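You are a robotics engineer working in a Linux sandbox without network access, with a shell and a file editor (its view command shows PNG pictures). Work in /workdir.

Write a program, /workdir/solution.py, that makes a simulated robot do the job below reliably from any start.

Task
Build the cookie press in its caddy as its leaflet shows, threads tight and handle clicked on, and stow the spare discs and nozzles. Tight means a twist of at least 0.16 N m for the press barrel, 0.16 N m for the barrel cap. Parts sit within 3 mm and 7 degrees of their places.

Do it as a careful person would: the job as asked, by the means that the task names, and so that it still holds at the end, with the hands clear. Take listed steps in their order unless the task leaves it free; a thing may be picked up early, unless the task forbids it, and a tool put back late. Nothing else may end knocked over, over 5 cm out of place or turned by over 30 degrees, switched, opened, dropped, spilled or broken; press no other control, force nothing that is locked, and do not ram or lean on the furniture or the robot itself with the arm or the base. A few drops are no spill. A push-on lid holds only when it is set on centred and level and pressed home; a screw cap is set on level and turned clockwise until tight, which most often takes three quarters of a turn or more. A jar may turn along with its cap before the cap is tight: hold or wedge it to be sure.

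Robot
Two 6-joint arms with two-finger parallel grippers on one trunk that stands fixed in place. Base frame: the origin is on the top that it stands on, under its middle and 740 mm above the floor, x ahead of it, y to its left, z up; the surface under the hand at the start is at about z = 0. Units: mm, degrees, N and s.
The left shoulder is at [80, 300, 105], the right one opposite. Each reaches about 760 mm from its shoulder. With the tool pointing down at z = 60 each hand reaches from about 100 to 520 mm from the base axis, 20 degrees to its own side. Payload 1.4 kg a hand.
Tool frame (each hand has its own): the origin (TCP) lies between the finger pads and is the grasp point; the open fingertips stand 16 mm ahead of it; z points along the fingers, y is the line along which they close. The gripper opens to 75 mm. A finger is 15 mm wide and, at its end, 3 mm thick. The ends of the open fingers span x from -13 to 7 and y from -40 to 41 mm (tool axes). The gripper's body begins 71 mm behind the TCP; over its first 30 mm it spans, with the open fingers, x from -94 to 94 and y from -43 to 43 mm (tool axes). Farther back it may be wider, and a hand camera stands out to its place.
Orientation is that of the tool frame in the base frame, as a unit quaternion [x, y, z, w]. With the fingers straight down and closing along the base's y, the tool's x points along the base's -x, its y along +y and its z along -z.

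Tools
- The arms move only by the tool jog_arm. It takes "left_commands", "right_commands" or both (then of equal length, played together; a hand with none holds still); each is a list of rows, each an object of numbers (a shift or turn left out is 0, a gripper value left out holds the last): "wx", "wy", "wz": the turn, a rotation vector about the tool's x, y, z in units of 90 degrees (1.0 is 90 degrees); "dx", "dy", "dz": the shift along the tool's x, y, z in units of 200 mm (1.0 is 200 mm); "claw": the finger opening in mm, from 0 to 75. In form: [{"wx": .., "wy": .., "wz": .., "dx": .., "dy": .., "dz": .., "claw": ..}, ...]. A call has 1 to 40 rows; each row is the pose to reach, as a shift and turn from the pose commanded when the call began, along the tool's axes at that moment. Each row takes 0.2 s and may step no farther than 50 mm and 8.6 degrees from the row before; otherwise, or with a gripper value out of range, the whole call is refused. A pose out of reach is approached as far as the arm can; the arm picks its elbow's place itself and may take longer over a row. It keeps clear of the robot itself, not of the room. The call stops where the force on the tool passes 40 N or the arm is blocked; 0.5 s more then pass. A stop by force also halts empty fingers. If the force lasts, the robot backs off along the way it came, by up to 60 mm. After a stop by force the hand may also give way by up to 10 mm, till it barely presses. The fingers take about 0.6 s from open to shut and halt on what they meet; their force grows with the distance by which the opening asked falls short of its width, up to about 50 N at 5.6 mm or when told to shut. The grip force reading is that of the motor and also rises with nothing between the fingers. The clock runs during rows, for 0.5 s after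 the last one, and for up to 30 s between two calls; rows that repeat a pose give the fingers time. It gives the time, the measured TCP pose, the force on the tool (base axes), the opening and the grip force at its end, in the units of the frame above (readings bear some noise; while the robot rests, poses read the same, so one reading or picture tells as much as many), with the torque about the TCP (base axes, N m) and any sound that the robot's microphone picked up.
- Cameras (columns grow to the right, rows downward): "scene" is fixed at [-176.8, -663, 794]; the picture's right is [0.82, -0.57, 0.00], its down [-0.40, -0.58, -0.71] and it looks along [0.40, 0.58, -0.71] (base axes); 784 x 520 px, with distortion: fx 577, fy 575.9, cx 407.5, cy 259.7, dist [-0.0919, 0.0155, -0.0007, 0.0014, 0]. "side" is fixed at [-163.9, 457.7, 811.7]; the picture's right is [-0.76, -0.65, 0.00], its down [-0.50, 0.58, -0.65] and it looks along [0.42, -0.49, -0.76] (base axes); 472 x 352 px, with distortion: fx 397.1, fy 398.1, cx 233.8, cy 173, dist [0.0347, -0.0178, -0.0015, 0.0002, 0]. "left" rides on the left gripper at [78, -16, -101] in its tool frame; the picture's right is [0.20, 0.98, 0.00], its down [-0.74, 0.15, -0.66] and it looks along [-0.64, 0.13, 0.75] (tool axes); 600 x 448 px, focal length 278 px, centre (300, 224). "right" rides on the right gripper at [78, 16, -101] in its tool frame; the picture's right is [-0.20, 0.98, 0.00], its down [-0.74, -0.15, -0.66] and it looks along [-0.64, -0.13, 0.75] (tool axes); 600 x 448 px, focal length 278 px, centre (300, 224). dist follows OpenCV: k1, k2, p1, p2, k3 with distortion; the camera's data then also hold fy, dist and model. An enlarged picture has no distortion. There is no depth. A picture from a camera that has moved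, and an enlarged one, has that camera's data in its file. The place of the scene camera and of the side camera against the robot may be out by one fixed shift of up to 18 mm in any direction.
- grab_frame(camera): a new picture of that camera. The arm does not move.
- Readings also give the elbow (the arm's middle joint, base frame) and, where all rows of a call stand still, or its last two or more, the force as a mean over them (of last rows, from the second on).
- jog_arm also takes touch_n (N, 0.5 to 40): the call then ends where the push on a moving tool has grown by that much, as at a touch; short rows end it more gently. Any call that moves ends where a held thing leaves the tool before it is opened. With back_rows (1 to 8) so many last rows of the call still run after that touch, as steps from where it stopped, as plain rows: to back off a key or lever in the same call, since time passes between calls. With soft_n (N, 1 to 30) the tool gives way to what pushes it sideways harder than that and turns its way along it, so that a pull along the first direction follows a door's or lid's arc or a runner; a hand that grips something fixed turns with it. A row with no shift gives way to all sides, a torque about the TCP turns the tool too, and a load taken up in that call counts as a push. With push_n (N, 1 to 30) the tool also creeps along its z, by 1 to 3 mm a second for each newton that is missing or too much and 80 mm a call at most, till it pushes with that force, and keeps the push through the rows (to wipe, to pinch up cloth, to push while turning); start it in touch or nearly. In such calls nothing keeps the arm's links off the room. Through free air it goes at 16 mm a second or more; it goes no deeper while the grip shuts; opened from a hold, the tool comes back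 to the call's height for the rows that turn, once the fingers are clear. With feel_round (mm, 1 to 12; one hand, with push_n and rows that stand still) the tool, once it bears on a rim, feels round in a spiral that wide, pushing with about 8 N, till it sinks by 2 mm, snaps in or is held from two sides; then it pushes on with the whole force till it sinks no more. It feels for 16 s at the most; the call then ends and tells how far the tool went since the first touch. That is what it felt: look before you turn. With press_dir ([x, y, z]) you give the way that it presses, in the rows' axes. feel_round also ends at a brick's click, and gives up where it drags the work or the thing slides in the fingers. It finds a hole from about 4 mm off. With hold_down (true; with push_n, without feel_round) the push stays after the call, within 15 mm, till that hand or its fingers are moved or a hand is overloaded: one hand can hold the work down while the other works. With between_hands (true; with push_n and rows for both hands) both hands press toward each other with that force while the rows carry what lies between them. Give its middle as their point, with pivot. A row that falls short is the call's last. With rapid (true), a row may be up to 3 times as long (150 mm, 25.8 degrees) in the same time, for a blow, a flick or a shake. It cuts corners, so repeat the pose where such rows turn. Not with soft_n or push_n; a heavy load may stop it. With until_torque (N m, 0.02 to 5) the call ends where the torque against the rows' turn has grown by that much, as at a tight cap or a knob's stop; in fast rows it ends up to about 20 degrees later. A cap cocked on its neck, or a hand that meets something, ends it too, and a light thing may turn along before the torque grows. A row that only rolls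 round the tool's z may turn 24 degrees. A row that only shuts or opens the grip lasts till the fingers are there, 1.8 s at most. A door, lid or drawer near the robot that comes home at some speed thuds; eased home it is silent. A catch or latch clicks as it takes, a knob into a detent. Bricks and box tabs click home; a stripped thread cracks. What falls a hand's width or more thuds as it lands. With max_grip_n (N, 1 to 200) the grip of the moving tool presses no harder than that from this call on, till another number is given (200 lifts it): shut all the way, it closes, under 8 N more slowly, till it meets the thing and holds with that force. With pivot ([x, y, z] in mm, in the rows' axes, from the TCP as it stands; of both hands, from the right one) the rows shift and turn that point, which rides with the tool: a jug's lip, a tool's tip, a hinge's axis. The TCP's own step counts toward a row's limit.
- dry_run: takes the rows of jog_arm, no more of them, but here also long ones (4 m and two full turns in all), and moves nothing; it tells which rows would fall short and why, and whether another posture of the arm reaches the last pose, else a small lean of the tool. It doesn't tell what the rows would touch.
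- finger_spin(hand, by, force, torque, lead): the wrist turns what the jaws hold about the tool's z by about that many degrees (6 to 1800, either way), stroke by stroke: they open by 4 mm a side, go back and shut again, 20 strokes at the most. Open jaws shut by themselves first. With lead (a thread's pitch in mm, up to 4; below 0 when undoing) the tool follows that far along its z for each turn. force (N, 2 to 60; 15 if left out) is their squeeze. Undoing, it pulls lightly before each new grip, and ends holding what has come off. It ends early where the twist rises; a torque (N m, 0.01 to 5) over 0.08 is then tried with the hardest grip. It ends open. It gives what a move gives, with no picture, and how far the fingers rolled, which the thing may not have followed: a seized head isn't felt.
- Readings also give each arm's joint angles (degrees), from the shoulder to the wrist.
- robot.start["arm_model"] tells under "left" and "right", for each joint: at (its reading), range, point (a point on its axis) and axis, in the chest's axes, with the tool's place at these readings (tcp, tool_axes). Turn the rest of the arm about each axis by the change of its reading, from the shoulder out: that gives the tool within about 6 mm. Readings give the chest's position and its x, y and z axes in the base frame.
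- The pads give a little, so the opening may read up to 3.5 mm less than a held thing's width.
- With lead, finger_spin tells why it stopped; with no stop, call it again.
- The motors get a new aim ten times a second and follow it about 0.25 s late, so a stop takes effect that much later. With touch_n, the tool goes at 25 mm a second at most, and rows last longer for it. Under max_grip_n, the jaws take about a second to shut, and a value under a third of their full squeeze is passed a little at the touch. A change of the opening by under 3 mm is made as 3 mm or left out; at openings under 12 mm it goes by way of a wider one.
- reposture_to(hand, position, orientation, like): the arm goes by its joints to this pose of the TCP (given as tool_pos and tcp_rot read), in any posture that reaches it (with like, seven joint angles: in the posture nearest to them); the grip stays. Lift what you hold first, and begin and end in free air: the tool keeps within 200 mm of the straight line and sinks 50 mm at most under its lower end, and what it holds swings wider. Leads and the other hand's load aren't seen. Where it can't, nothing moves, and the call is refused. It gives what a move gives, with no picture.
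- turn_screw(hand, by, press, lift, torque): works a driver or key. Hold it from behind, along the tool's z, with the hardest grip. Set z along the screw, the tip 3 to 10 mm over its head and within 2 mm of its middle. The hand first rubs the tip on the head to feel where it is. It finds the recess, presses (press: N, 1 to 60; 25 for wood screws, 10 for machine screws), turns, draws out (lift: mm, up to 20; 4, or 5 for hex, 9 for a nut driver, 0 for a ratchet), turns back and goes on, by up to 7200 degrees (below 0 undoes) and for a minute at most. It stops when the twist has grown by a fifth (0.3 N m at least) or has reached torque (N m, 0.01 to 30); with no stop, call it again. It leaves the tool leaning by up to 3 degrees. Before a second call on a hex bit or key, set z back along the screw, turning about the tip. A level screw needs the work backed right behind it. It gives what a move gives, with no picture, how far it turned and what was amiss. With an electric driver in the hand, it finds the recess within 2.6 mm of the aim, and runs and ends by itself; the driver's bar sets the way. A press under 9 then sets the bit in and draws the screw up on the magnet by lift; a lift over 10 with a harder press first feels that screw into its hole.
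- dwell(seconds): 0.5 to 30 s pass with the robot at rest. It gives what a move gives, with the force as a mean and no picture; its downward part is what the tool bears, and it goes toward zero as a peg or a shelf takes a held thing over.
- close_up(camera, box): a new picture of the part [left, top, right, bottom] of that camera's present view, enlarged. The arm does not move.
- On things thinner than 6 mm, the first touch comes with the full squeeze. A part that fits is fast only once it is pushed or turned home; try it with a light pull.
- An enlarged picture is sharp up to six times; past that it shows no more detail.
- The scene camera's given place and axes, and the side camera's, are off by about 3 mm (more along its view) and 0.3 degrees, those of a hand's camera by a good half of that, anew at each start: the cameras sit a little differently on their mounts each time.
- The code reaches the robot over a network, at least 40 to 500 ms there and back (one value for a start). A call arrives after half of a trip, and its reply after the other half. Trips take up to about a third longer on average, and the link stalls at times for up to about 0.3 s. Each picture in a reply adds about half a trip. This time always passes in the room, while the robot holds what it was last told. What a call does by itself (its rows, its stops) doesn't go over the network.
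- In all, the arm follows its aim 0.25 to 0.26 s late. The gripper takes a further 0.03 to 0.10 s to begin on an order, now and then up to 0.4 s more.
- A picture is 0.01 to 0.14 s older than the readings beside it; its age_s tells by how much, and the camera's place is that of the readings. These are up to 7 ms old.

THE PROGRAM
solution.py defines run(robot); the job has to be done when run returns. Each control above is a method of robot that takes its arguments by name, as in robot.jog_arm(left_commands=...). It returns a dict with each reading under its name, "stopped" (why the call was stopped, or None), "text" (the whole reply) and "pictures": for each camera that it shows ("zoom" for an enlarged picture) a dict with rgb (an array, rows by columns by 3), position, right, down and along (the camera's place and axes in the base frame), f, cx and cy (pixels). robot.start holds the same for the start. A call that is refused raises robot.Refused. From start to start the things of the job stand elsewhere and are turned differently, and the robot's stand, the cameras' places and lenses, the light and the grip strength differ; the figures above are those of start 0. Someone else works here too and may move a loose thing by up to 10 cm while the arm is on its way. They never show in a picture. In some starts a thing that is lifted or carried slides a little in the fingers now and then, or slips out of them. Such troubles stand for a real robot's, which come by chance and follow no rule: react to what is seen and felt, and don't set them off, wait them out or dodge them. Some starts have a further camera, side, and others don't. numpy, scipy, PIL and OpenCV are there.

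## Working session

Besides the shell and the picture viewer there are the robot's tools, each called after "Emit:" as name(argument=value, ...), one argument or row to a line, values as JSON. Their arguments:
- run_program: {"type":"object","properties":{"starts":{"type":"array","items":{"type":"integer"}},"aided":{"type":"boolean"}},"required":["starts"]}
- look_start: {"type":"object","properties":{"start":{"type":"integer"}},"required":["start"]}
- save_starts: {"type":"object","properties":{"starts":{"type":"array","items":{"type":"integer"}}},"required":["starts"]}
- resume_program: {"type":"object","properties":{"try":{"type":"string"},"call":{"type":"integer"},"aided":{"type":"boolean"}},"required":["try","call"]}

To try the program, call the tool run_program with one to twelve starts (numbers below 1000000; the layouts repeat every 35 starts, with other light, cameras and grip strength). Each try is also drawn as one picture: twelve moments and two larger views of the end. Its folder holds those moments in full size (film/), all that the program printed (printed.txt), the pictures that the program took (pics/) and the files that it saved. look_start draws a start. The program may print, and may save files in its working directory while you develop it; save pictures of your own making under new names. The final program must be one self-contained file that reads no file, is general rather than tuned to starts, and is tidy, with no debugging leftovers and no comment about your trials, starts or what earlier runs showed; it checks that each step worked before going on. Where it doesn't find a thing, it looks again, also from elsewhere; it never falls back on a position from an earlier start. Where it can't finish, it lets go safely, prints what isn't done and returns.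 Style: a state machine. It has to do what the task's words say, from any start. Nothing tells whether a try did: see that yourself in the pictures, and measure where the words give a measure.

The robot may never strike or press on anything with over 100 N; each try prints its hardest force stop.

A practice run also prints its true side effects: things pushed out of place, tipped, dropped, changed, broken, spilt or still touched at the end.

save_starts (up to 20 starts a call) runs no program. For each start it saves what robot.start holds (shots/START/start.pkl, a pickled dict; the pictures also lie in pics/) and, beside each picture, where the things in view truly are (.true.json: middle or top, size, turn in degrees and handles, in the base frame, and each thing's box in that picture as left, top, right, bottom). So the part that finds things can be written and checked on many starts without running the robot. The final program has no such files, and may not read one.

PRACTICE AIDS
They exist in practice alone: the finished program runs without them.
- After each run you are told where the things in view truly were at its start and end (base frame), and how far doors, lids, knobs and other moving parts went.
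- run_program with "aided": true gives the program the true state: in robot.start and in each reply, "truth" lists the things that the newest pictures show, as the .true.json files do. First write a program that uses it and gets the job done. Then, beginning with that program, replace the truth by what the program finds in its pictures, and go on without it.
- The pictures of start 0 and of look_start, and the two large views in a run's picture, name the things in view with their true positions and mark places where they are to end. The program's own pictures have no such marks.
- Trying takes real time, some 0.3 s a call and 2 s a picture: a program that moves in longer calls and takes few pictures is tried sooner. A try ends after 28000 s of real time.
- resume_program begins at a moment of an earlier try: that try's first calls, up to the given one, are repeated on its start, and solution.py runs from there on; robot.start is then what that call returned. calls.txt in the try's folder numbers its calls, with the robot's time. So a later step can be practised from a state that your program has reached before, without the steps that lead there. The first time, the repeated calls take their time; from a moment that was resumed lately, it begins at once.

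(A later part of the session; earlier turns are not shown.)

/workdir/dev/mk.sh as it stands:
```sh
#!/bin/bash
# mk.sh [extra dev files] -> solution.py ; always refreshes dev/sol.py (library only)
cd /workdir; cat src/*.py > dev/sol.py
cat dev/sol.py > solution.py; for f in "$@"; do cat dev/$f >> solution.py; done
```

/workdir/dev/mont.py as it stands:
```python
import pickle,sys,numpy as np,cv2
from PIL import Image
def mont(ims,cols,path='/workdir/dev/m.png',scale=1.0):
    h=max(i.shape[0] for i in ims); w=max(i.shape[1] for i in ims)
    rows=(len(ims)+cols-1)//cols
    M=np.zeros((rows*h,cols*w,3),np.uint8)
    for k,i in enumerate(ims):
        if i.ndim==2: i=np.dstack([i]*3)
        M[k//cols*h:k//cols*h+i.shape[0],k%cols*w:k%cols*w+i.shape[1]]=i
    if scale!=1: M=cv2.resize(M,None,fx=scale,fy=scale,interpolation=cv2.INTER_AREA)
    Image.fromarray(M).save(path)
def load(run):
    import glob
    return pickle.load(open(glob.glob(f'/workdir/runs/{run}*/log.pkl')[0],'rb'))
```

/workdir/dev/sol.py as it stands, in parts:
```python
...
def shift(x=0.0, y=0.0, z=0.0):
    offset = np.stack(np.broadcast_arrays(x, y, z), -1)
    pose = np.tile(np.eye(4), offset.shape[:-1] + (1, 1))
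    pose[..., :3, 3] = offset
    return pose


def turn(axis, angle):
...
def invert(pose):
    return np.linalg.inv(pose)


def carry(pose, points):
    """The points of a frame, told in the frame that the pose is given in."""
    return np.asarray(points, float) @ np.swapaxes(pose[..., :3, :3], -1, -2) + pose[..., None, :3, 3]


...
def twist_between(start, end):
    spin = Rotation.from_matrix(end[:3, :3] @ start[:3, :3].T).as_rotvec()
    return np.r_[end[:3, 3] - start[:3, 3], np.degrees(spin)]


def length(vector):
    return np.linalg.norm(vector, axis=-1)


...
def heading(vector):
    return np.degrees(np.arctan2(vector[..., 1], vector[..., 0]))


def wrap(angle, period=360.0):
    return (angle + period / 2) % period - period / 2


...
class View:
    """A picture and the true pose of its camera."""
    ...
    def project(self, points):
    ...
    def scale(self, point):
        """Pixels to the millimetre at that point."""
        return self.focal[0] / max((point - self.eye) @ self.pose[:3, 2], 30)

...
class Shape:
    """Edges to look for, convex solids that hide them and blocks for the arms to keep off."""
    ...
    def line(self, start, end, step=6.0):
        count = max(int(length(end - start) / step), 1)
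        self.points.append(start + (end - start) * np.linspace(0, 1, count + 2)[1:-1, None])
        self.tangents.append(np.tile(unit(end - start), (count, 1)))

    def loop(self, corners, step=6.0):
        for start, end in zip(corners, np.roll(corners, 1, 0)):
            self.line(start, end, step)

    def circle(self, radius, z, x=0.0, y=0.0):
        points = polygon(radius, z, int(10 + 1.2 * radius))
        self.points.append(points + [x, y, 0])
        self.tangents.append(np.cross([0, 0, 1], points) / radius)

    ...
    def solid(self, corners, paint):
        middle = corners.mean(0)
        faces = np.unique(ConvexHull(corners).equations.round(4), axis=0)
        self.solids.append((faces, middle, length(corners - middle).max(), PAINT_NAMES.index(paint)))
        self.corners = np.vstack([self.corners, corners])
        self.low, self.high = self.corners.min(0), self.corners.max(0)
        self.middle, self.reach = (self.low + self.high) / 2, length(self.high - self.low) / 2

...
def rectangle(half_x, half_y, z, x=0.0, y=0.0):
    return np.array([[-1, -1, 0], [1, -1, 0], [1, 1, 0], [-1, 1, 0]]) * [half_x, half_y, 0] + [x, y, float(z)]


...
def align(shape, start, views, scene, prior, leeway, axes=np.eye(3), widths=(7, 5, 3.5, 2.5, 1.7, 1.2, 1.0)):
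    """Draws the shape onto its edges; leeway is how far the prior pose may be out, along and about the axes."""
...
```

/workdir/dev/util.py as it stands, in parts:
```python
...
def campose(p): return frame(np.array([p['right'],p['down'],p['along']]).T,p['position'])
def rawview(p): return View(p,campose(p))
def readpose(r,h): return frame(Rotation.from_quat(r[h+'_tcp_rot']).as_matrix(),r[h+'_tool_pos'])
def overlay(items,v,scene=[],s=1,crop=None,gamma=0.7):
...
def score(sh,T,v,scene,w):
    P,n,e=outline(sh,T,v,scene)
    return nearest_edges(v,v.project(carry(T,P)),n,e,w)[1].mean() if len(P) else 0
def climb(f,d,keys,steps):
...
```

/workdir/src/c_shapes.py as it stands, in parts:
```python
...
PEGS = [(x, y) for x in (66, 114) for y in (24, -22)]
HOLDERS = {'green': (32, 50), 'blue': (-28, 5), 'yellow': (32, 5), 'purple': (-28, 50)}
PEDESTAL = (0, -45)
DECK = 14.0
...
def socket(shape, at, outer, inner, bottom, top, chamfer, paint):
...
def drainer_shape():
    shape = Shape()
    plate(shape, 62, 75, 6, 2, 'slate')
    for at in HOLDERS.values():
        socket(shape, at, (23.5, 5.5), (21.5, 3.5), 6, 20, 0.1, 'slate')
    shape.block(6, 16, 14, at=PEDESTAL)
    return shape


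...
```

View /workdir/dev/m.png

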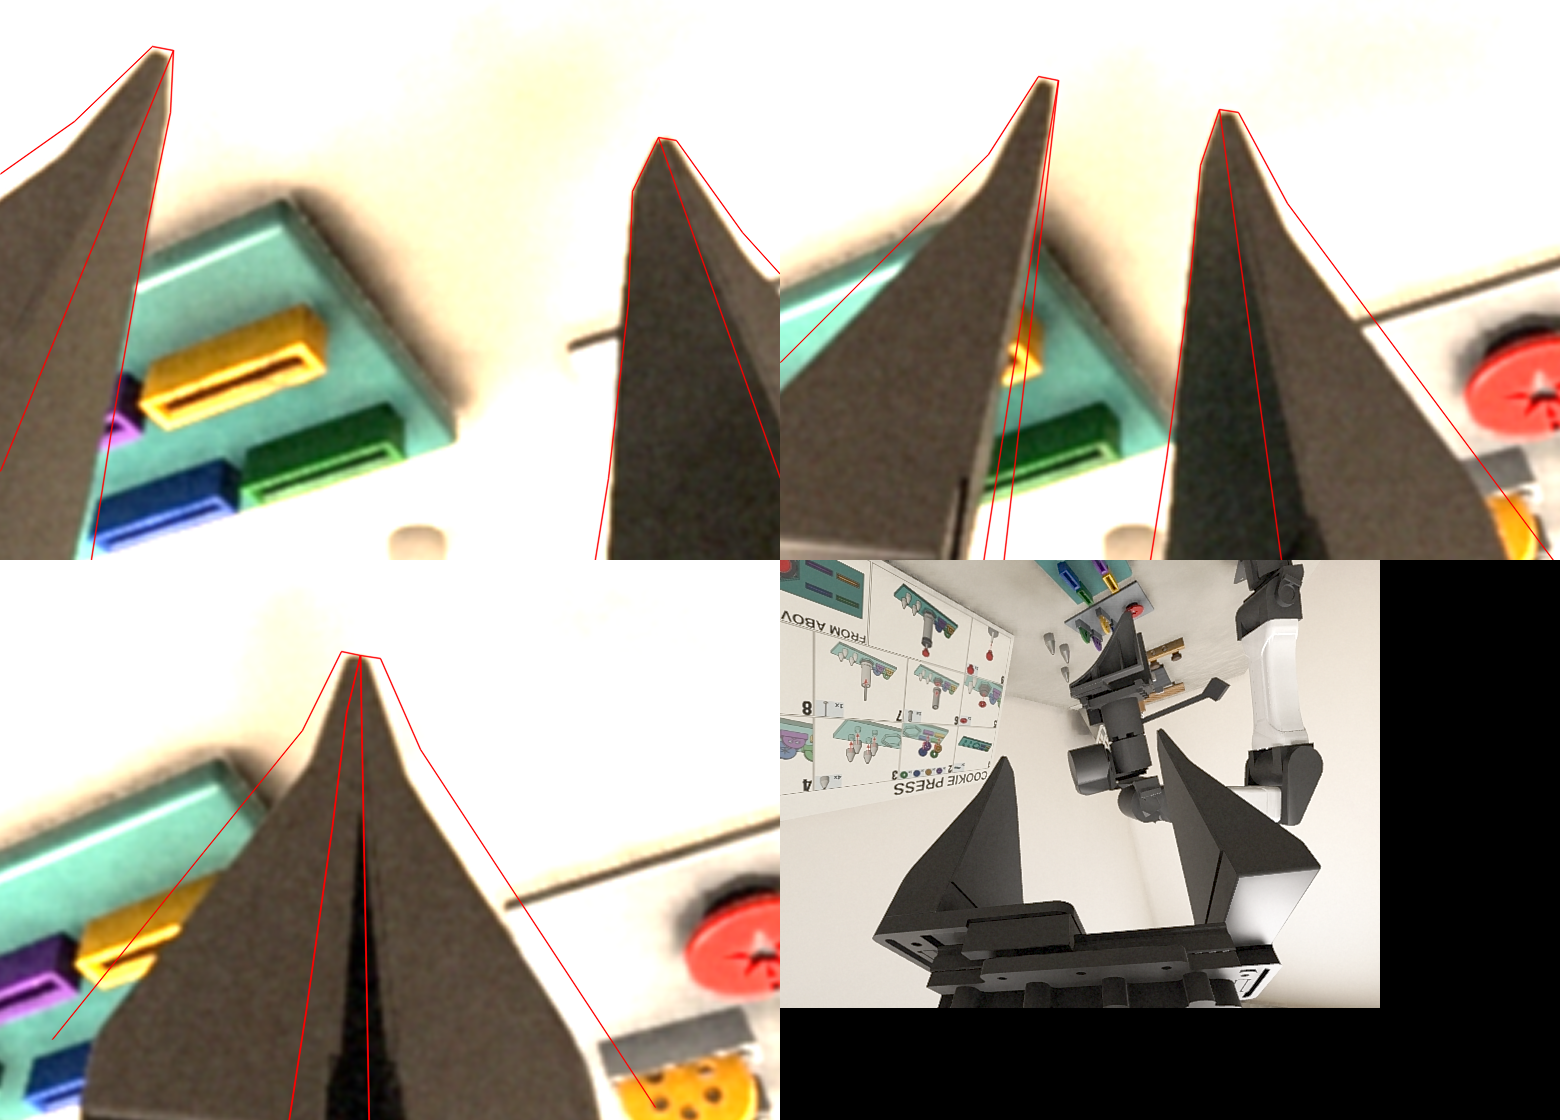

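```bash
cd /workdir/dev; cat > t_fi.py <<'EOF'
from util import *
def fshape(d,o):
    sh=Shape()
    lv=[(16,d['b0'],0,d['t0']),(d['z1'],d['b1'],0,d['t1']),(d['z2'],d['b2'],d['i2'],d['t2'])]
    for sg in(1,-1):
        loops=[np.array([[7,sg*(o/2+i),z],[7,sg*(o/2+t),z],[b,sg*(o/2+t),z],[b,sg*(o/2+i),z]]) for z,b,i,t in lv]
        sh.loop(loops[0],1.5)
        for a,b in zip(loops,loops[1:]):
            sh.solid(np.vstack([a,b]),'black')
            for p,q in zip(a,b): sh.line(p,q,2.0 if a is loops[0] else 6.0)
    return sh
obs=[]
for s in range(0,35,3):
    r=pickle.load(open(f'../shots/{s}/start.pkl','rb'))
    for h in('left','right'): obs.append([View(r['pictures'][h],invert(readpose(r,h))@campose(r['pictures'][h])),75.,np.eye(4)])
d=dict(b0=-4,t0=1.8,z1=-10,b1=-22,t1=5.8,z2=-50,b2=-66,i2=2,t2=21)
for w in(2.5,1.5,1,1):
    sh=fshape(d,75)
    for o in obs: f=align(sh,o[2],[o[0]],[],np.eye(4),[2,2,2,.2,.2,.2],widths=(4,2.5,1.5,w)); o[2]=f.pose; o.append(f.match)
    def F(d): sh=fshape(d,75); return np.mean([score(sh,o[2],o[0],[],w) for o in obs])
    d,b=climb(F,d,list(d),[w/4]); A=np.array([twist_between(np.eye(4),o[2]) for o in obs]); print({k:round(x,2) for k,x in d.items()},b,A.mean(0),A.std(0))
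print(np.array([o[-1] for o in obs]))
mont([overlay([(sh,o[2])],o[0],crop=500) for o in obs[:3]],3)
EOF
python t_fi.py
```

```text
{'b0': -6.5, 't0': 1.8, 'z1': -10, 'b1': -22.62, 't1': 5.8, 'z2': -49.38, 'b2': -62.25, 'i2': 2.62, 't2': 21.62} 0.8097561227076827 [ 0.34  0.32  0.45 -0.01 -0.13  0.  ] [1.69 1.06 1.74 0.09 0.02 0.07]
{'b0': -6.5, 't0': 1.8, 'z1': -8.88, 'b1': -23.75, 't1': 5.8, 'z2': -49.38, 'b2': -62.25, 'i2': 2.62, 't2': 21.62} 0.7981435169467014 [ 0.27  0.32  0.19 -0.01 -0.04  0.  ] [1.72 1.05 1.79 0.09 0.03 0.06]
{'b0': -6.5, 't0': 1.8, 'z1': -8.62, 'b1': -24.0, 't1': 5.8, 'z2': -49.12, 'b2': -61.75, 'i2': 2.62, 't2': 21.62} 0.7877400061525911 [ 0.33  0.32 -0.34 -0.01 -0.05  0.01] [1.72 1.05 1.79 0.1  0.03 0.06]
{'b0': -6.5, 't0': 1.8, 'z1': -8.62, 'b1': -24.25, 't1': 5.8, 'z2': -48.88, 'b2': -61.5, 'i2': 2.62, 't2': 21.62} 0.7904175399576311 [ 0.32  0.32 -0.49 -0.01 -0.04  0.01] [1.72 1.05 1.79 0.09 0.03 0.05]
[0.79 0.79 0.83 0.81 0.81 0.78 0.76 0.81 0.83 0.81 0.78 0.8  0.74 0.82 0.79 0.67 0.82 0.81 0.8  0.82 0.82 0.71 0.75 0.8 ]
```

View /workdir/dev/m.png

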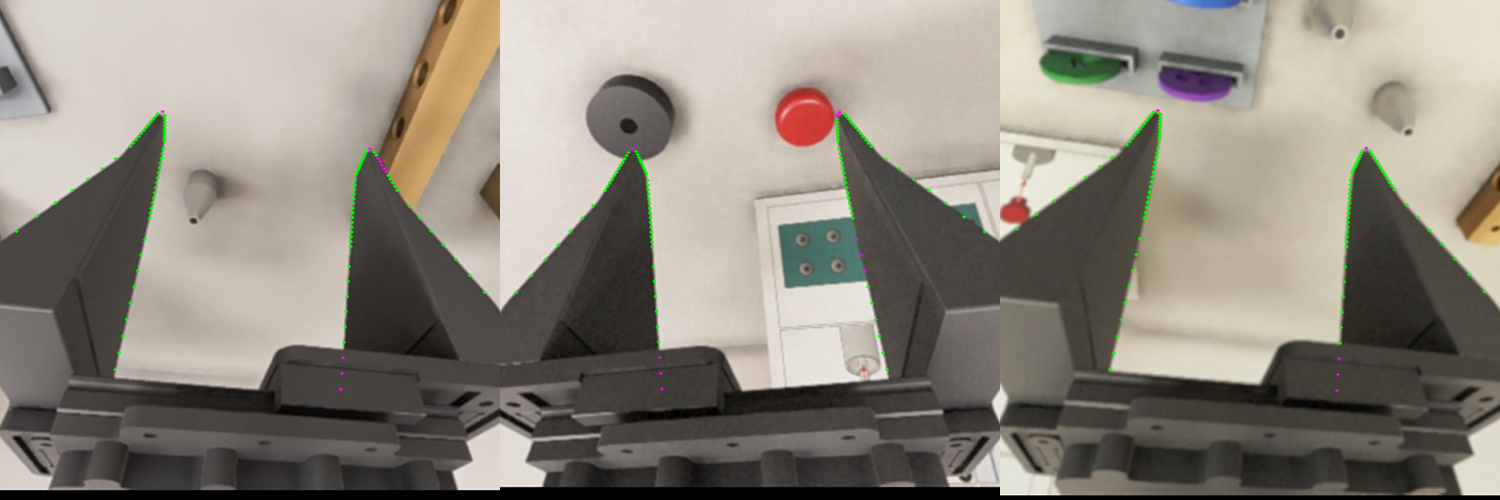

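```bash
cd /workdir/src
python - <<'EOF'
s=open('c_shapes.py').read()
s=s.replace("HOLDERS = {'green': (32, 50), 'blue': (-28, 5), 'yellow': (32, 5), 'purple': (-28, 50)}\nPEDESTAL = (0, -45)","HOLDERS = {'green': (30, 50), 'blue': (-30, 5), 'yellow': (30, 5), 'purple': (-30, 50)}\nPEDESTAL = (0, -45)")
s=s.replace("socket(shape, at, (23.5, 5.5), (21.5, 3.5), 6, 20, 0.1, 'slate')","socket(shape, at, (23.5, 5.5), (21.5, 3.5), 6, 21.5, 0.1, 'slate')")
s+='''def fingers_shape(opening):
    shape = Shape()
    sections = ((16, -6.5, 0, 1.8), (-8.6, -24.2, 0, 5.8), (-48.9, -61.5, 2.6, 21.6))
    for side in (1, -1):
        loops = [np.array([[7, inner, z], [7, outer, z], [back, outer, z], [back, inner, z]]) * [1, side, 1]
                 + [0, side * opening / 2, 0] for z, back, inner, outer in sections]
        shape.loop(loops[0], 1.5)
        for near, far, step in zip(loops, loops[1:], (2.0, 6.0)):
            shape.solid(np.vstack([near, far]), 'black')
            for start, end in zip(near, far):
                shape.line(start, end, step)
    shape.solid(np.vstack([rectangle(50, 25 + opening / 2, z, -43) for z in (-56, -100)]), 'black')
    return shape


'''
open('c_shapes.py','w').write(s)
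EOF
cat > d_arm.py <<'EOF'
# ---------------------------------------------------------------- an arm and its model

UPPER_ARM, FOREARM, FOREARM_BEND, WRIST = 264.0, 252.24, 13.76, 74.0
FLANGE = shift(44, 0, 166)
JOINT_LOW = np.array([-148, -88, 2, -88, 2, -118.0])
JOINT_HIGH = np.array([173, 118, 175, 88, 178, 118.0])
LINK_MASSES = ((1, 1.24, (0, 0, 132)), (2, 0.85, (-30, 0, 122)), (3, 0.46, (0, 0, 37)), (4, 0.35, (0, 0, 5)),
               (5, 0.7, (-39, 0, -96)))

# What the readings don't know: joint offsets, joint give under weight (degrees per N m),
# and a twist each at the arm's foot and at its tool.
ERROR_GUESS = np.r_[np.zeros(6), 0, 0.05, 0.05, 0.5, 1.4, 0, 0, 0, 0, 0, -1.43, 0, np.zeros(6)]
ERROR_SPREAD = np.r_[1.5, 1.5, 1.5, 3, 3, 3, 1e-3, 0.03, 0.05, 0.25, 0.6, 1e-3,
                     3, 3, 1.5, 0.3, 0.3, 1e-3, 2, 2, 3, 0.3, 0.3, 1e-3]


def chain(side, angles):
    """The frames of the six links, the last being the tool's."""
    q = np.moveaxis(np.asarray(angles, float), -1, 0)
    links = [shift(60, side * 300, 104.8) @ turn(Z, -side * q[0]) @ shift(20)]
    links.append(links[-1] @ turn(Y, q[1]))
    links.append(links[-1] @ shift(z=UPPER_ARM) @ turn(Y, q[2]))
    links.append(links[-1] @ shift(*turn(Y, -FOREARM_BEND)[:3, 2] * FOREARM) @ turn(Y, q[3]))
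    links.append(links[-1] @ shift(z=WRIST) @ turn(X, -side * (q[4] - 90)))
    links.append(links[-1] @ turn(Z, -side * q[5]) @ FLANGE)
    return np.stack(links, -3)


def unchain(side, tool):
    """The joint angles for poses of the tool; NaN where a pose is out of reach."""
    wrist = (tool @ invert(FLANGE))[..., :3, 3] - [60, side * 300, 104.8]
    swing = heading(wrist)
    local = turn(Z, -swing) @ tool
    pitch = wrap(np.degrees(np.arctan2(local[..., 0, 2], local[..., 2, 2])) - 120) + 120
    lean = -np.degrees(np.arcsin(np.clip(local[..., 1, 2], -1, 1)))
    roll = heading((turn(X, -lean) @ turn(Y, -pitch) @ local)[..., 0])
    out = length(wrist[..., :2]) - 20 - WRIST * np.sin(np.radians(pitch))
    up = wrist[..., 2] - WRIST * np.cos(np.radians(pitch))
    cosine = (out ** 2 + up ** 2 - UPPER_ARM ** 2 - FOREARM ** 2) / (2 * UPPER_ARM * FOREARM)
    bend = np.arccos(np.where(np.abs(cosine) <= 1, cosine, np.nan))
    shoulder = np.degrees(np.arctan2(out, up) - np.arctan2(FOREARM * np.sin(bend), UPPER_ARM + FOREARM * cosine))
    elbow = np.degrees(bend) + FOREARM_BEND
    return np.stack([-side * swing, shoulder, elbow, pitch - shoulder - elbow, 90 - side * lean, -side * roll], -1)


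def joint_axes(side, links):
    """A point on each joint's axis and the axis itself."""
    points = links[..., [0, 1, 2, 3, 4, 4], :3, 3].copy()
    points[..., 0, :] = 60, side * 300, 0
    axes = [-side * links[..., 0, :3, 2], *(links[..., i, :3, 1] for i in (1, 2, 3)),
            -side * links[..., 4, :3, 0], -side * links[..., 5, :3, 2]]
    return points, np.stack(axes, -2)


def weight_torques(side, angles):
    links = chain(side, angles)
    points, axes = joint_axes(side, links)
    torques = np.zeros(np.shape(angles))
    for link, mass, centre in LINK_MASSES:
        lever = carry(links[..., link, :, :], [centre]) - points
        torques += (np.cross(lever, [0, 0, -9.81e-3 * mass]) * axes).sum(-1) * (np.arange(6) <= link)
    return torques


def joint_room(angles):
    """Degrees to the nearest joint limit; negative for angles that can't be had."""
    return np.nan_to_num(np.minimum(angles - JOINT_LOW, JOINT_HIGH - angles).min(-1), nan=-99)


EOF
cat > ../dev/x1.py <<'EOF'
import pickle
def rowsof(P0,poses,claw=None):
    out=[]
    for P in poses:
        w=twist_between(np.eye(4),invert(P0)@P); r=dict(zip(('dx','dy','dz','wx','wy','wz'),map(float,w/[200,200,200,90,90,90])))
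        if claw is not None: r['claw']=claw
        out.append(r)
    return out
def rep(robot,h,P): return robot.reposture_to(hand=h,position=P[:3,3].tolist(),orientation=Rotation.from_matrix(P[:3,:3]).as_quat().tolist())
def run(robot):
    rng=np.random.default_rng(0); log=[]; h='right'; s=-1
    P0=shift(330,-300,150)@turn(Y,165); rep(robot,h,P0)
    n=0
    while n<350:
        q=rng.uniform([-60,-50,90,-20,40,-115],[60,70,174,87,140,115]); T=chain(s,q)[-1]
        if not(15<T[2,3]<320) or T[2,2]>-0.4 or np.hypot(T[0,3]-60,T[1,3]+300)>230: continue
        if np.abs(unchain(s,T)-q).max()>1: continue
        r=robot.dry_run(right_commands=rowsof(P0,[T])); n+=1; log.append((q,r['text']))
    for t in log[:6]: print(t)
    K=[]
    for (x,y,p,roll,lean) in[(300,-560,0,0,0),(360,-460,20,40,10),(180,-590,10,-50,-15)]:
        az=heading(np.array([x-60,y+300])); T=lambda z:shift(x,y,z)@turn(Z,az)@turn(Y,180-p)@turn(X,lean)@turn(Z,roll)
        rep(robot,h,T(120)); robot.jog_arm(right_commands=rowsof(T(120),[T(z) for z in(120,120,120,90,60,40,40)],0)); z0=40
        for z in(30,24,18,12,6,0,-6,0,6,12,18,24,30):
            r=robot.jog_arm(right_commands=rowsof(T(z0),[T(z)]*3)); z0=z; K.append((T(z),{k:v for k,v in r.items() if k.startswith('right') or k=='stopped'}))
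            if r['stopped']: break
        rep(robot,h,T(120))
    pickle.dump((log,K),open('log.pkl','wb'))
EOF
cd ..; dev/mk.sh x1.py; grep '^9 \|^10 ' dev/lay.txt
```

```text
9 True cap(177,-190) blue(336,163) caddy(290,-122 y-91 t0) drilled rail(350,390) green(380,101) N(93,86) N(184,197) N(192,112) N(441,68) plunger(438,-168) hdl(362,-526) barrel(426,-68 y177 t93) purple(381,161) red(286,136 y-92 t0) ring(172,4) yellow(335,103)
10 True cap(318,-46) blue(334,237) caddy(154,-16 y-91 t0) disc drainer(326,209 y-96 t0) green(372,172) N(11,73) N(185,318) N(254,343) N(401,-21) plunger(148,-213) hdl(323,-244) barrel(198,-347 y-42 t93) purple(378,232) red(281,214 y-96 t0) ring(375,-161) yellow(327,177)
```

Emit:
run_program(
  starts=[10],
)

```text
start 10: the program ran to its end; ended at 257 s after 399 calls; force stops 0; side effects: none; picture: runs/010_start10/film.png
truly, at the start (base frame, mm): cookie press caddy middle [154.0, -16.0, 14.0], turned -91.0 degrees; six-sided foot ring middle [375.0, -161.0, 14.0], turned -122.0 degrees; red pattern disc middle [281.0, 214.0, 18.0], turned -96.0 degrees; green pattern disc middle [372.0, 172.0, 26.0], turned -96.0 degrees; blue pattern disc middle [334.0, 237.0, 26.0], turned -96.0 degrees; yellow pattern disc middle [327.0, 177.0, 26.0], turned -96.0 degrees; purple pattern disc middle [378.0, 232.0, 26.0], turned -96.0 degrees; plunger middle [148.0, -213.0, 80.0], turned 78.0 degrees; icing nozzle middle [11.0, 73.0, 20.0], turned 89.0 degrees; icing nozzle middle [254.0, 343.0, 20.0], turned -15.0 degrees; icing nozzle middle [401.0, -21.0, 20.0], turned 30.0 degrees; icing nozzle middle [185.0, 318.0, 20.0], turned 50.0 degrees; press barrel middle [198.0, -347.0, 25.0], turned -42.0 degrees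; barrel cap middle [318.0, -46.0, 9.0], turned -65.0 degrees; plunger handle middle [323.0, -244.0, 14.0], turned 166.0 degrees; disc drainer middle [326.0, 209.0, 10.0], turned -96.0 degrees
truly, at the end (base frame, mm): cookie press caddy middle [154.0, -16.0, 14.0], turned -91.0 degrees; six-sided foot ring middle [375.0, -161.0, 14.0], turned -122.0 degrees; red pattern disc middle [281.0, 214.0, 18.0], turned -96.0 degrees; green pattern disc middle [372.0, 172.0, 26.0], turned -96.0 degrees; blue pattern disc middle [334.0, 237.0, 26.0], turned -96.0 degrees; yellow pattern disc middle [327.0, 177.0, 26.0], turned -96.0 degrees; purple pattern disc middle [378.0, 232.0, 26.0], turned -96.0 degrees; plunger middle [148.0, -213.0, 80.0], turned 78.0 degrees; icing nozzle middle [11.0, 73.0, 20.0], turned 89.0 degrees; icing nozzle middle [254.0, 343.0, 20.0], turned -15.0 degrees; icing nozzle middle [401.0, -21.0, 20.0], turned 30.0 degrees; icing nozzle middle [185.0, 318.0, 20.0], turned 50.0 degrees; press barrel middle [198.0, -347.0, 25.0], turned -42.0 degrees; barrel cap middle [318.0, -46.0, 9.0], turned -65.0 degrees; plunger handle middle [323.0, -244.0, 14.0], turned 166.0 degrees; pot ring middle [223.0, -688.0, 9.0], turned -90.0 degrees
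(array([ 11.31600362,  -9.45065294, 122.89599604,  75.25935566,
        62.71575935,  28.33304328]), 'every row is in reach')
(array([ -19.66595273,  -31.96646397,  127.8285068 ,   65.20669692,
         63.0642209 , -103.03510076]), 'every row is in reach')
(array([ 45.75686073,  11.28478067, 118.9208414 ,  86.45615625,
        71.59435454, -72.97615285]), 'every row is in reach')
(array([  2.81216729, -39.32772317, 172.48318622,  41.13932925,
        40.64088827,  62.70931628]), "right hand would fall short: row 1 (row 1: the arm would meet the robot's body; short by 43.0 mm and 12.0 degrees; no clear posture reaches the last pose from here)")
(array([ 44.82271573,   6.67604041, 166.66024243,  61.9531316 ,
       131.53239601, -85.69730792]), "right hand would fall short: row 1 (row 1: the arm would meet the robot's body; short by 53.0 mm and 38.0 degrees; no clear posture reaches the last pose from here)")
(array([-43.61479028, -12.48852235, 150.13709914,  76.418566  ,
        74.17426502, -60.04294631]), "right hand would fall short: row 1 (row 1: the arm would meet the robot's body; short by 116.0 mm and 19.0 degrees; no clear posture reaches the last pose from here)")
```

```bash
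cd /workdir/dev; cat > t_k.py <<'EOF'
from util import *
import re,collections
log,K=load('010')
print(collections.Counter(re.sub(r'[-\d.]+','#',t) for q,t in log))
A=[];B=[]
for T,r in K:
    P=readpose(r,'right'); q=np.array(r['right_joint angles'])[[0,1,3,4,5,6]]; qc=unchain(-1,T); pts,ax=joint_axes(-1,chain(-1,q))
    F=np.array(r.get('right_mean force',r['right_ft_force'])); M=np.array(r['right_torque'])
    tau=((np.cross(P[:3,3]-pts,F)/1000+M)*ax).sum(1)
    print(T[2,3],(P-T)[:3,3].round(1),F,M,'dq',(q-qc).round(1),'tau',tau.round(2),r['stopped'] or ''); A.append(q-qc);B.append(tau)
A=np.radians(A);B=np.array(B); print((A*B).sum(0)/(A*A).sum(0))
EOF
python t_k.py
```

```text
Counter({'every row is in reach': 208, "right hand would fall short: row # (row #: the arm would meet the robot's body; short by # mm and # degrees; no clear posture reaches the last pose from here)": 85, "right hand would fall short: row # (row #: the arm would meet the robot's body; short by # mm and # degrees; no clear posture reaches the last pose from here; it does with the tool turned by [#, #, #] degrees about the base axes)": 42, 'right hand would fall short: row # (row #: joint # at its end (# is at the shoulder); short by # mm and # degrees; another posture of the arm reaches the last pose)': 7, "right hand would fall short: row # (row #: the arm would meet the robot's body; short by # mm and # degrees; another posture of the arm reaches the last pose)": 3, 'right hand would fall short: row # (row #: joint # at its end (# is at the shoulder); short by # mm and # degrees; no clear posture reaches the last pose from here)': 3, 'right hand would fall short: row # (row #: joint # at its end (# is at the shoulder); short by # mm and # degrees; no clear posture reaches the last pose from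 here; it does with the tool turned by [#, #, #] degrees about the base axes)': 2})
30.0 [-0.2 -1.1  2.6] [ 0.4  -0.6   1.37] [0.   0.01 0.  ] dq [-0.1 -0.3 -0.3  0.2  0.  -0.1] tau [-0.04 -0.5  -0.48 -0.11  0.03 -0.01] 
24.0 [-0.6 -0.8  2.7] [ 0.68 -0.97  0.68] [ 0.   -0.01 -0.01] dq [-0.2 -0.3 -0.2  0.2  0.  -0.1] tau [-0.06 -0.33 -0.5  -0.26  0.02  0.  ] 
18.0 [-0.6 -0.8  2. ] [ 0.77 -1.01  1.02] [ 0.03  0.02 -0.01] dq [-0.1 -0.3 -0.1  0.2  0.  -0.1] tau [-0.05 -0.41 -0.56 -0.22  0.01  0.  ] 
12.0 [-0.3 -1.2  5.9] [ 1.04 -1.75  4.11] [ 0.03 -0.05  0.02] dq [-0.1 -0.6 -0.6  0.7  0.  -0.1] tau [-0.13 -1.56 -1.45 -0.32  0.01 -0.04] 
6.0 [-0.3 -1.2 11.6] [ 1.06 -2.08  8.21] [0.06 0.07 0.03] dq [-0.1 -1.  -1.3  1.9  0.  -0.1] tau [-0.19 -2.85 -2.25 -0.1   0.12 -0.06] 
0.0 [-0.3 -1.3 17.4] [ 1.63 -2.82 11.97] [0.1  0.05 0.02] dq [-0.2 -1.5 -1.9  3.   0.  -0.1] tau [-0.23 -4.18 -3.27 -0.15  0.08 -0.05] 
-6.0 [-0.5 -1.4 23.3] [ 1.46 -2.66 14.33] [0.11 0.06 0.  ] dq [-0.2 -1.9 -2.6  4.2  0.  -0.1] tau [-0.26 -4.93 -3.65  0.02  0.09 -0.03] 
0.0 [-0.5 -1.3 17.5] [ 0.46 -1.24  7.74] [ 0.1   0.09 -0.01] dq [-0.2 -1.9 -1.4  2.5  0.  -0.1] tau [-0.19 -2.56 -1.8   0.15  0.08 -0.01] 
6.0 [-0.4 -1.2 11.7] [-0.65 -0.1   4.88] [ 0.07 -0.01 -0.01] dq [-0.1 -1.4 -0.7  1.3  0.  -0.1] tau [-0.2  -1.56 -0.82  0.33  0.04 -0.01] 
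12.0 [-0.3 -1.2  5.9] [-1.18  0.83  1.06] [0. 0. 0.] dq [-0.1 -1.   0.   0.2  0.  -0.1] tau [-0.11 -0.23  0.23  0.38  0.05 -0.01] 
18.0 [-0.6 -0.9  1.6] [-1.79  1.82 -1.07] [0.   0.   0.01] dq [-0.1 -0.6  0.4 -0.4  0.  -0.1] tau [-0.02  0.57  1.01  0.57  0.01 -0.01] 
24.0 [-0.7 -0.5 -1.1] [-0.77  0.64 -1.27] [-0.02  0.03  0.  ] dq [-0.1 -0.2  0.6 -0.6  0.  -0.1] tau [-0.05  0.51  0.57  0.19  0.06 -0.01] 
30.0 [-0.8 -0.2 -2.8] [-0.98  0.76 -0.95] [ 0.    0.01 -0.02] dq [-0.1  0.1  0.4 -0.5  0.  -0.1] tau [-0.09  0.42  0.57  0.26  0.04  0.01] 
30.0 [-0.3  0.4  2. ] [0.48 0.28 0.8 ] [ 0.05  0.02 -0.02] dq [-0.1 -0.3 -0.2  0.4 -0.3 -0.2] tau [ 0.14 -0.24 -0.28 -0.07 -0.11  0.05] 
24.0 [-0.2  0.2  2.1] [ 0.16 -0.04  1.15] [ 0.01 -0.02 -0.03] dq [-0.1 -0.4 -0.1  0.4 -0.3 -0.2] tau [-0.02 -0.39 -0.39 -0.11 -0.01  0.05] 
18.0 [0.2 0.  2.3] [ 0.31 -0.15  0.82] [ 0.04  0.01 -0.01] dq [-0.1 -0.3 -0.2  0.5 -0.3 -0.2] tau [-0.01 -0.26 -0.32 -0.1  -0.03  0.03] 
12.0 [0.  0.5 1.3] [ 0.78 -0.73  1.2 ] [0.04 0.   0.02] dq [-0.  -0.2 -0.1  0.3 -0.3 -0.2] tau [-0.07 -0.46 -0.68 -0.29  0.01  0.02] 
6.0 [0.  0.4 7. ] [-1.61  0.    7.22] [ 0.    0.04 -0.03] dq [-0.  -0.9 -0.8  1.6 -0.3 -0.2] tau [-0.29 -2.14 -1.46  0.    0.16 -0.02] 
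0.0 [-0.1  0.2 12.8] [-2.19  0.98 12.31] [0.04 0.04 0.01] dq [-0.1 -1.5 -1.5  2.9 -0.3 -0.2] tau [-0.05 -3.66 -2.51 -0.01  0.01 -0.03] 
-6.0 [-0.1  0.3 18.5] [-3.63  2.08 16.2 ] [0.07 0.08 0.02] dq [-0.1 -2.3 -1.9  3.9 -0.3 -0.3] tau [ 0.06 -4.69 -2.92  0.25 -0.05 -0.07] 
0.0 [-0.1  0.3 12.8] [-3.35  1.52  8.39] [ 0.06  0.03 -0.01] dq [-0.1 -1.7 -1.2  2.5 -0.3 -0.3] tau [-0.09 -2.29 -0.98  0.49  0.01 -0.06] 
6.0 [-0.3  0.2  7. ] [-1.59  1.04  4.66] [-0.01 -0.03  0.01] dq [-0.1 -1.1 -0.4  1.2 -0.3 -0.3] tau [ 0.07 -1.35 -0.66  0.18 -0.04 -0.03] 
12.0 [-0.6  0.3  1.4] [-1.18  0.75 -0.65] [ 0.01  0.01 -0.01] dq [-0.1 -0.4  0.2 -0.  -0.3 -0.3] tau [ 0.03  0.35  0.68  0.38 -0.02 -0.03] 
18.0 [ 0.   0.4 -1.2] [-0.68  0.26 -1.33] [ 0.02 -0.05  0.  ] dq [-0.   0.1  0.2 -0.2 -0.3 -0.2] tau [-0.03  0.45  0.59  0.21 -0.02 -0.01] 
24.0 [-0.5  0.7 -3.3] [-0.21 -0.04 -1.52] [-0.03 -0.02  0.01] dq [-0.1  0.4  0.3 -0.3 -0.3 -0.2] tau [-0.04  0.47  0.45  0.08  0.04 -0.03] 
30.0 [-0.7  0.8 -3.3] [-0.24 -0.27 -1.44] [ 0.02 -0.01  0.02] dq [-0.   0.4  0.2 -0.2 -0.3 -0.2] tau [-0.1   0.47  0.43  0.09  0.03 -0.03] 
30.0 [-0.6 -0.9  1.7] [ 0.23 -0.29  0.98] [-0.01  0.05  0.  ] dq [ 0.   0.  -0.4  0.5  0.3 -0.1] tau [ 0.03 -0.31 -0.35 -0.09  0.02 -0.01] 
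24.0 [-0.9 -0.9  1.8] [ 0.1  -0.09  1.06] [0.01 0.06 0.01] dq [-0.1  0.  -0.5  0.6  0.3 -0.1] tau [ 0.03 -0.29 -0.27 -0.01  0.03 -0.01] 
18.0 [-0.7 -0.8  2.3] [-0.04 -0.53  1.11] [0.01 0.04 0.02] dq [-0.1 -0.1 -0.5  0.6  0.3 -0.1] tau [-0.05 -0.34 -0.41 -0.11  0.06 -0.04] 
12.0 [-0.6 -1.3  5.5] [-0.83 -0.02  4.59] [0.02 0.   0.04] dq [-0.1 -0.4 -1.   1.3  0.3 -0.1] tau [-0.2  -1.31 -1.01  0.02  0.07 -0.04] 
6.0 [-0.7 -1.3 11.3] [-0.95 -0.16  9.05] [0.05 0.06 0.03] dq [-0.1 -0.9 -1.6  2.6  0.2 -0.1] tau [-0.27 -2.58 -2.08 -0.01  0.11 -0.02] 
0.0 [-0.7 -1.4 17. ] [-1.31  0.48 14.33] [0.11 0.05 0.05] dq [-0.1 -1.6 -2.4  3.9  0.3  0.1] tau [-0.27 -4.02 -3.07  0.14  0.04  0.  ] 
-6.0 [-0.8 -1.4 22.6] [-2.    1.41 18.54] [0.06 0.05 0.05] dq [-0.1 -2.3 -2.8  4.8  0.3  0.2] tau [-0.36 -5.21 -3.76  0.3   0.07  0.02] 
0.0 [-0.5 -1.3 16.9] [-2.    0.83 11.34] [0.09 0.06 0.04] dq [-0.1 -1.8 -2.1  3.5  0.3  0.3] tau [-0.44 -3.11 -2.16  0.3   0.17  0.01] 
6.0 [-0.8 -1.3 11.3] [-1.29  1.88  6.99] [0.   0.02 0.  ] dq [-0.1 -1.1 -1.3  2.1  0.3  0.3] tau [-0.15 -1.86 -0.94  0.44  0.04  0.07] 
12.0 [-0.7 -1.3  5.6] [-0.8   1.47  2.68] [-0.02  0.01  0.  ] dq [-0.1 -0.7 -0.6  0.8  0.3  0.3] tau [-0.06 -0.66 -0.1   0.35  0.03  0.05] 
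18.0 [-1.2  0.   0. ] [-0.38  1.18 -0.71] [-0.03  0.04 -0.01] dq [-0.1 -0.1  0.1  0.   0.3  0.3] tau [0.02 0.3  0.59 0.3  0.04 0.04] 
24.0 [-0.8  0.2 -2.4] [-0.47  0.04 -1.53] [-0.05  0.   -0.02] dq [ 0.   0.3  0.1 -0.2  0.3  0.2] tau [-0.15  0.42  0.4   0.02  0.11 -0.  ] 
30.0 [-0.9  0.2 -2.9] [ 0.24 -0.91 -0.89] [ 0.    0.03 -0.01] dq [ 0.   0.5 -0.  -0.1  0.3  0.2] tau [-0.05  0.2  -0.09 -0.21  0.06 -0.03] 
[ 47.83 109.72  76.21   2.37   7.05   5.5 ]
```

```bash
cd /workdir/src
cat >> d_arm.py <<'EOF'
def sphere_table(side):
    """Rows of (link, x, y, z, radius, margin, jaw); jaw tells which way a sphere goes as the fingers open."""
    rows = [(0, -20, 0, z, 48, 10, 0) for z in (-85, -45)] + [(0, -5, 0, 0, 52, 10, 0)]
    rows += [(1, 0, 0, z, 36, 15, 0) for z in range(50, 240, 36)] + [(2, -15, 0, 5, 54, 15, 0)]
    rows += [(2, -60, 0, z, 36, 15, 0) for z in range(25, 246, 44)]
    rows += [(3, 0, 0, 10, 42, 12, 0), (3, -45, 0, 50, 44, 12, 0), (4, 0, 0, 5, 40, 12, 0)]
    rows += [(5, -44, 0, z, 36, 10, 0) for z in (-140, -110)]
    rows += [(5, x, y, -80, 20, 6, 0) for x in (-76, -44, -12) for y in (-28, 0, 28)]
    rows += [(5, x, -0.2 * side * x, 0.3 * x - 140, 12, 8, 0) for x in (0, 20, 40, 60)]
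    rows += [(5, 82, -16 * side, -107, 23, 8, 0)]
    for z, back, radius, count, margin in ((14.5, -6.5, 1.5, 3, 0.5), (8, -12, 1.8, 4, 1), (0, -18, 2.3, 4, 1.5),
                                           (-10, -26, 3.3, 4, 2), (-21, -37, 5.5, 4, 2), (-34, -49, 8, 4, 3),
                                           (-48, -66, 11, 4, 3), (-61, -92, 13, 4, 4)):
        rows += [(5, x, jaw * radius, z, radius, margin, jaw)
                 for x in np.linspace(back + radius, 7 - radius, count) for jaw in (1, -1)]
    return np.array(rows, float)


EOF
cd ../dev; cat > t_sp.py <<'EOF'
from util import *
def spheres(side,q,o):
    S=sphere_table(side); L=chain(side,q); c=S[:,1:4]+S[:,6:]*[0,o/2,0]; F=L[...,S[:,0].astype(int),:,:]
    return (F[...,:3,:3]@c[...,None])[...,0]+F[...,:3,3],S
ims=[]
for s,cam in((27,'scene'),(24,'scene'),(7,'scene'),(0,'side')):
    r=pickle.load(open(f'../shots/{s}/start.pkl','rb')); v=rawview(r['pictures'][cam]); im=(255*(v.rgb/255)**.6).astype(np.uint8)
    print(s,{k:p['position'] for k,p in r['pictures'].items()})
    for h,sd in(('left',1),('right',-1)):
        C,S=spheres(sd,np.array(r[h+'_joint angles'])[[0,1,3,4,5,6]],75)
        for c,x in zip(C,S): cv2.circle(im,tuple(v.project(c).round().astype(int)),int(x[4]*v.scale(c)),(255,0,0),1)
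    ims.append(im)
mont(ims,2)
log,K=load('010'); out=[]
for q,t in log:
    if 'joint' in t or 'another' in t: continue
    C,S=spheres(-1,q,75); a=S[:,0]<=1; b=S[:,0]>=3
    D=length(C[a][:,None]-C[b])-S[a,4][:,None]-S[b,4]; i,j=np.unravel_index(D.argmin(),D.shape)
    out.append((D.min(),'short' in t,q.round(),S[a][i,:4],S[b][j,:4],t[60:110]))
out.sort(key=lambda x:x[0])
for lo in range(-60,100,10): print(lo,sum(lo<=o[0]<lo+10 and o[1] for o in out),sum(lo<=o[0]<lo+10 and not o[1] for o in out))
for o in [o for o in out if o[1]][-10:]: print(o)
EOF
python t_sp.py
```

```text
27 {'scene': array([ -485.7, -1212.4,   893.5]), 'right': array([ 323.9, -281.4,  222.2]), 'left': array([321.9, 281.4, 213.2]), 'side': array([-107.7, -755.3, 1035.5])}
24 {'scene': array([-119.2,  495.8, 1224.8]), 'right': array([ 324.1, -280.2,  222. ]), 'left': array([322.4, 281. , 213.3]), 'side': array([  379.7, -1007.3,   762.5])}
7 {'scene': array([ -371.9, -1015.5,  1438. ]), 'right': array([ 323.6, -280.5,  222.5]), 'left': array([319.8, 280.5, 215.4]), 'side': array([-101.5, -587.5,  884.7])}
0 {'scene': array([-176.8, -663. ,  794. ]), 'right': array([ 324. , -280.7,  222.2]), 'left': array([323.1, 280.7, 202.6]), 'side': array([-163.9,  457.7,  811.7])}
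-60 19 0
-50 16 0
-40 13 0
-30 24 0
-20 13 0
-10 20 8
0 3 20
10 4 14
20 2 18
30 1 18
40 0 22
50 0 17
60 0 17
70 0 15
80 0 17
90 0 13
(np.float64(4.9860733498458245), True, array([ 56., -41., 156.,  31.,  53., -31.]), array([ 0., -5.,  0.,  0.]), array([   5.,   82.,   16., -107.]), "t the robot's body; short by 151.0 mm and 48.0 deg")
(np.float64(6.42742646459601), True, array([ 48.,  28., 130.,  76.,  70.,  -3.]), array([ 1.,  0.,  0., 86.]), array([   5.,   82.,   16., -107.]), "t the robot's body; short by 61.0 mm and 17.0 degr")
(np.float64(6.773348329643966), True, array([ -0.,   2., 141.,  71.,  69., -53.]), array([ 0., -5.,  0.,  0.]), array([  5.,  -4.,  11., -48.]), "t the robot's body; short by 6.0 mm and 2.0 degree")
(np.float64(10.458961604282223), True, array([-59., -35., 156.,  27., 123.,  13.]), array([ 0., -5.,  0.,  0.]), array([   5.,   82.,   16., -107.]), "t the robot's body; short by 137.0 mm and 37.0 deg")
(np.float64(11.240472267742632), True, array([ 56., -48., 167.,  16., 132.,   8.]), array([  0., -20.,   0., -85.]), array([   5.,   82.,   16., -107.]), "t the robot's body; short by 15.0 mm and 5.0 degre")
(np.float64(13.189515331171194), True, array([ 13., -29., 159.,  53.,  47.,  54.]), array([ 0., -5.,  0.,  0.]), array([  5., -12., -28., -80.]), "t the robot's body; short by 21.0 mm and 5.0 degre")
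(np.float64(19.784328047794602), True, array([-53.,   1., 138.,  74., 125.,  68.]), array([ 0., -5.,  0.,  0.]), array([  5.,  -6., -13., -61.]), "t the robot's body; short by 36.0 mm and 14.0 degr")
(np.float64(23.806250904037938), True, array([ 37.,   3., 152.,  56.,  43.,  51.]), array([  0., -20.,   0., -85.]), array([  5., -79., -13., -61.]), "t the robot's body; short by 99.0 mm and 21.0 degr")
(np.float64(25.560583162651014), True, array([ 57.,  10., 137.,  72.,  57.,  37.]), array([ 0., -5.,  0.,  0.]), array([  5.,  -6., -13., -61.]), "t the robot's body; short by 60.0 mm and 11.0 degr")
(np.float64(31.87671142547542), True, array([ 49.,  -8., 145.,  61.,  51.,  53.]), array([ 0., -5.,  0.,  0.]), array([  5.,  -6., -13., -61.]), "t the robot's body; short by 63.0 mm and 10.0 degr")
```

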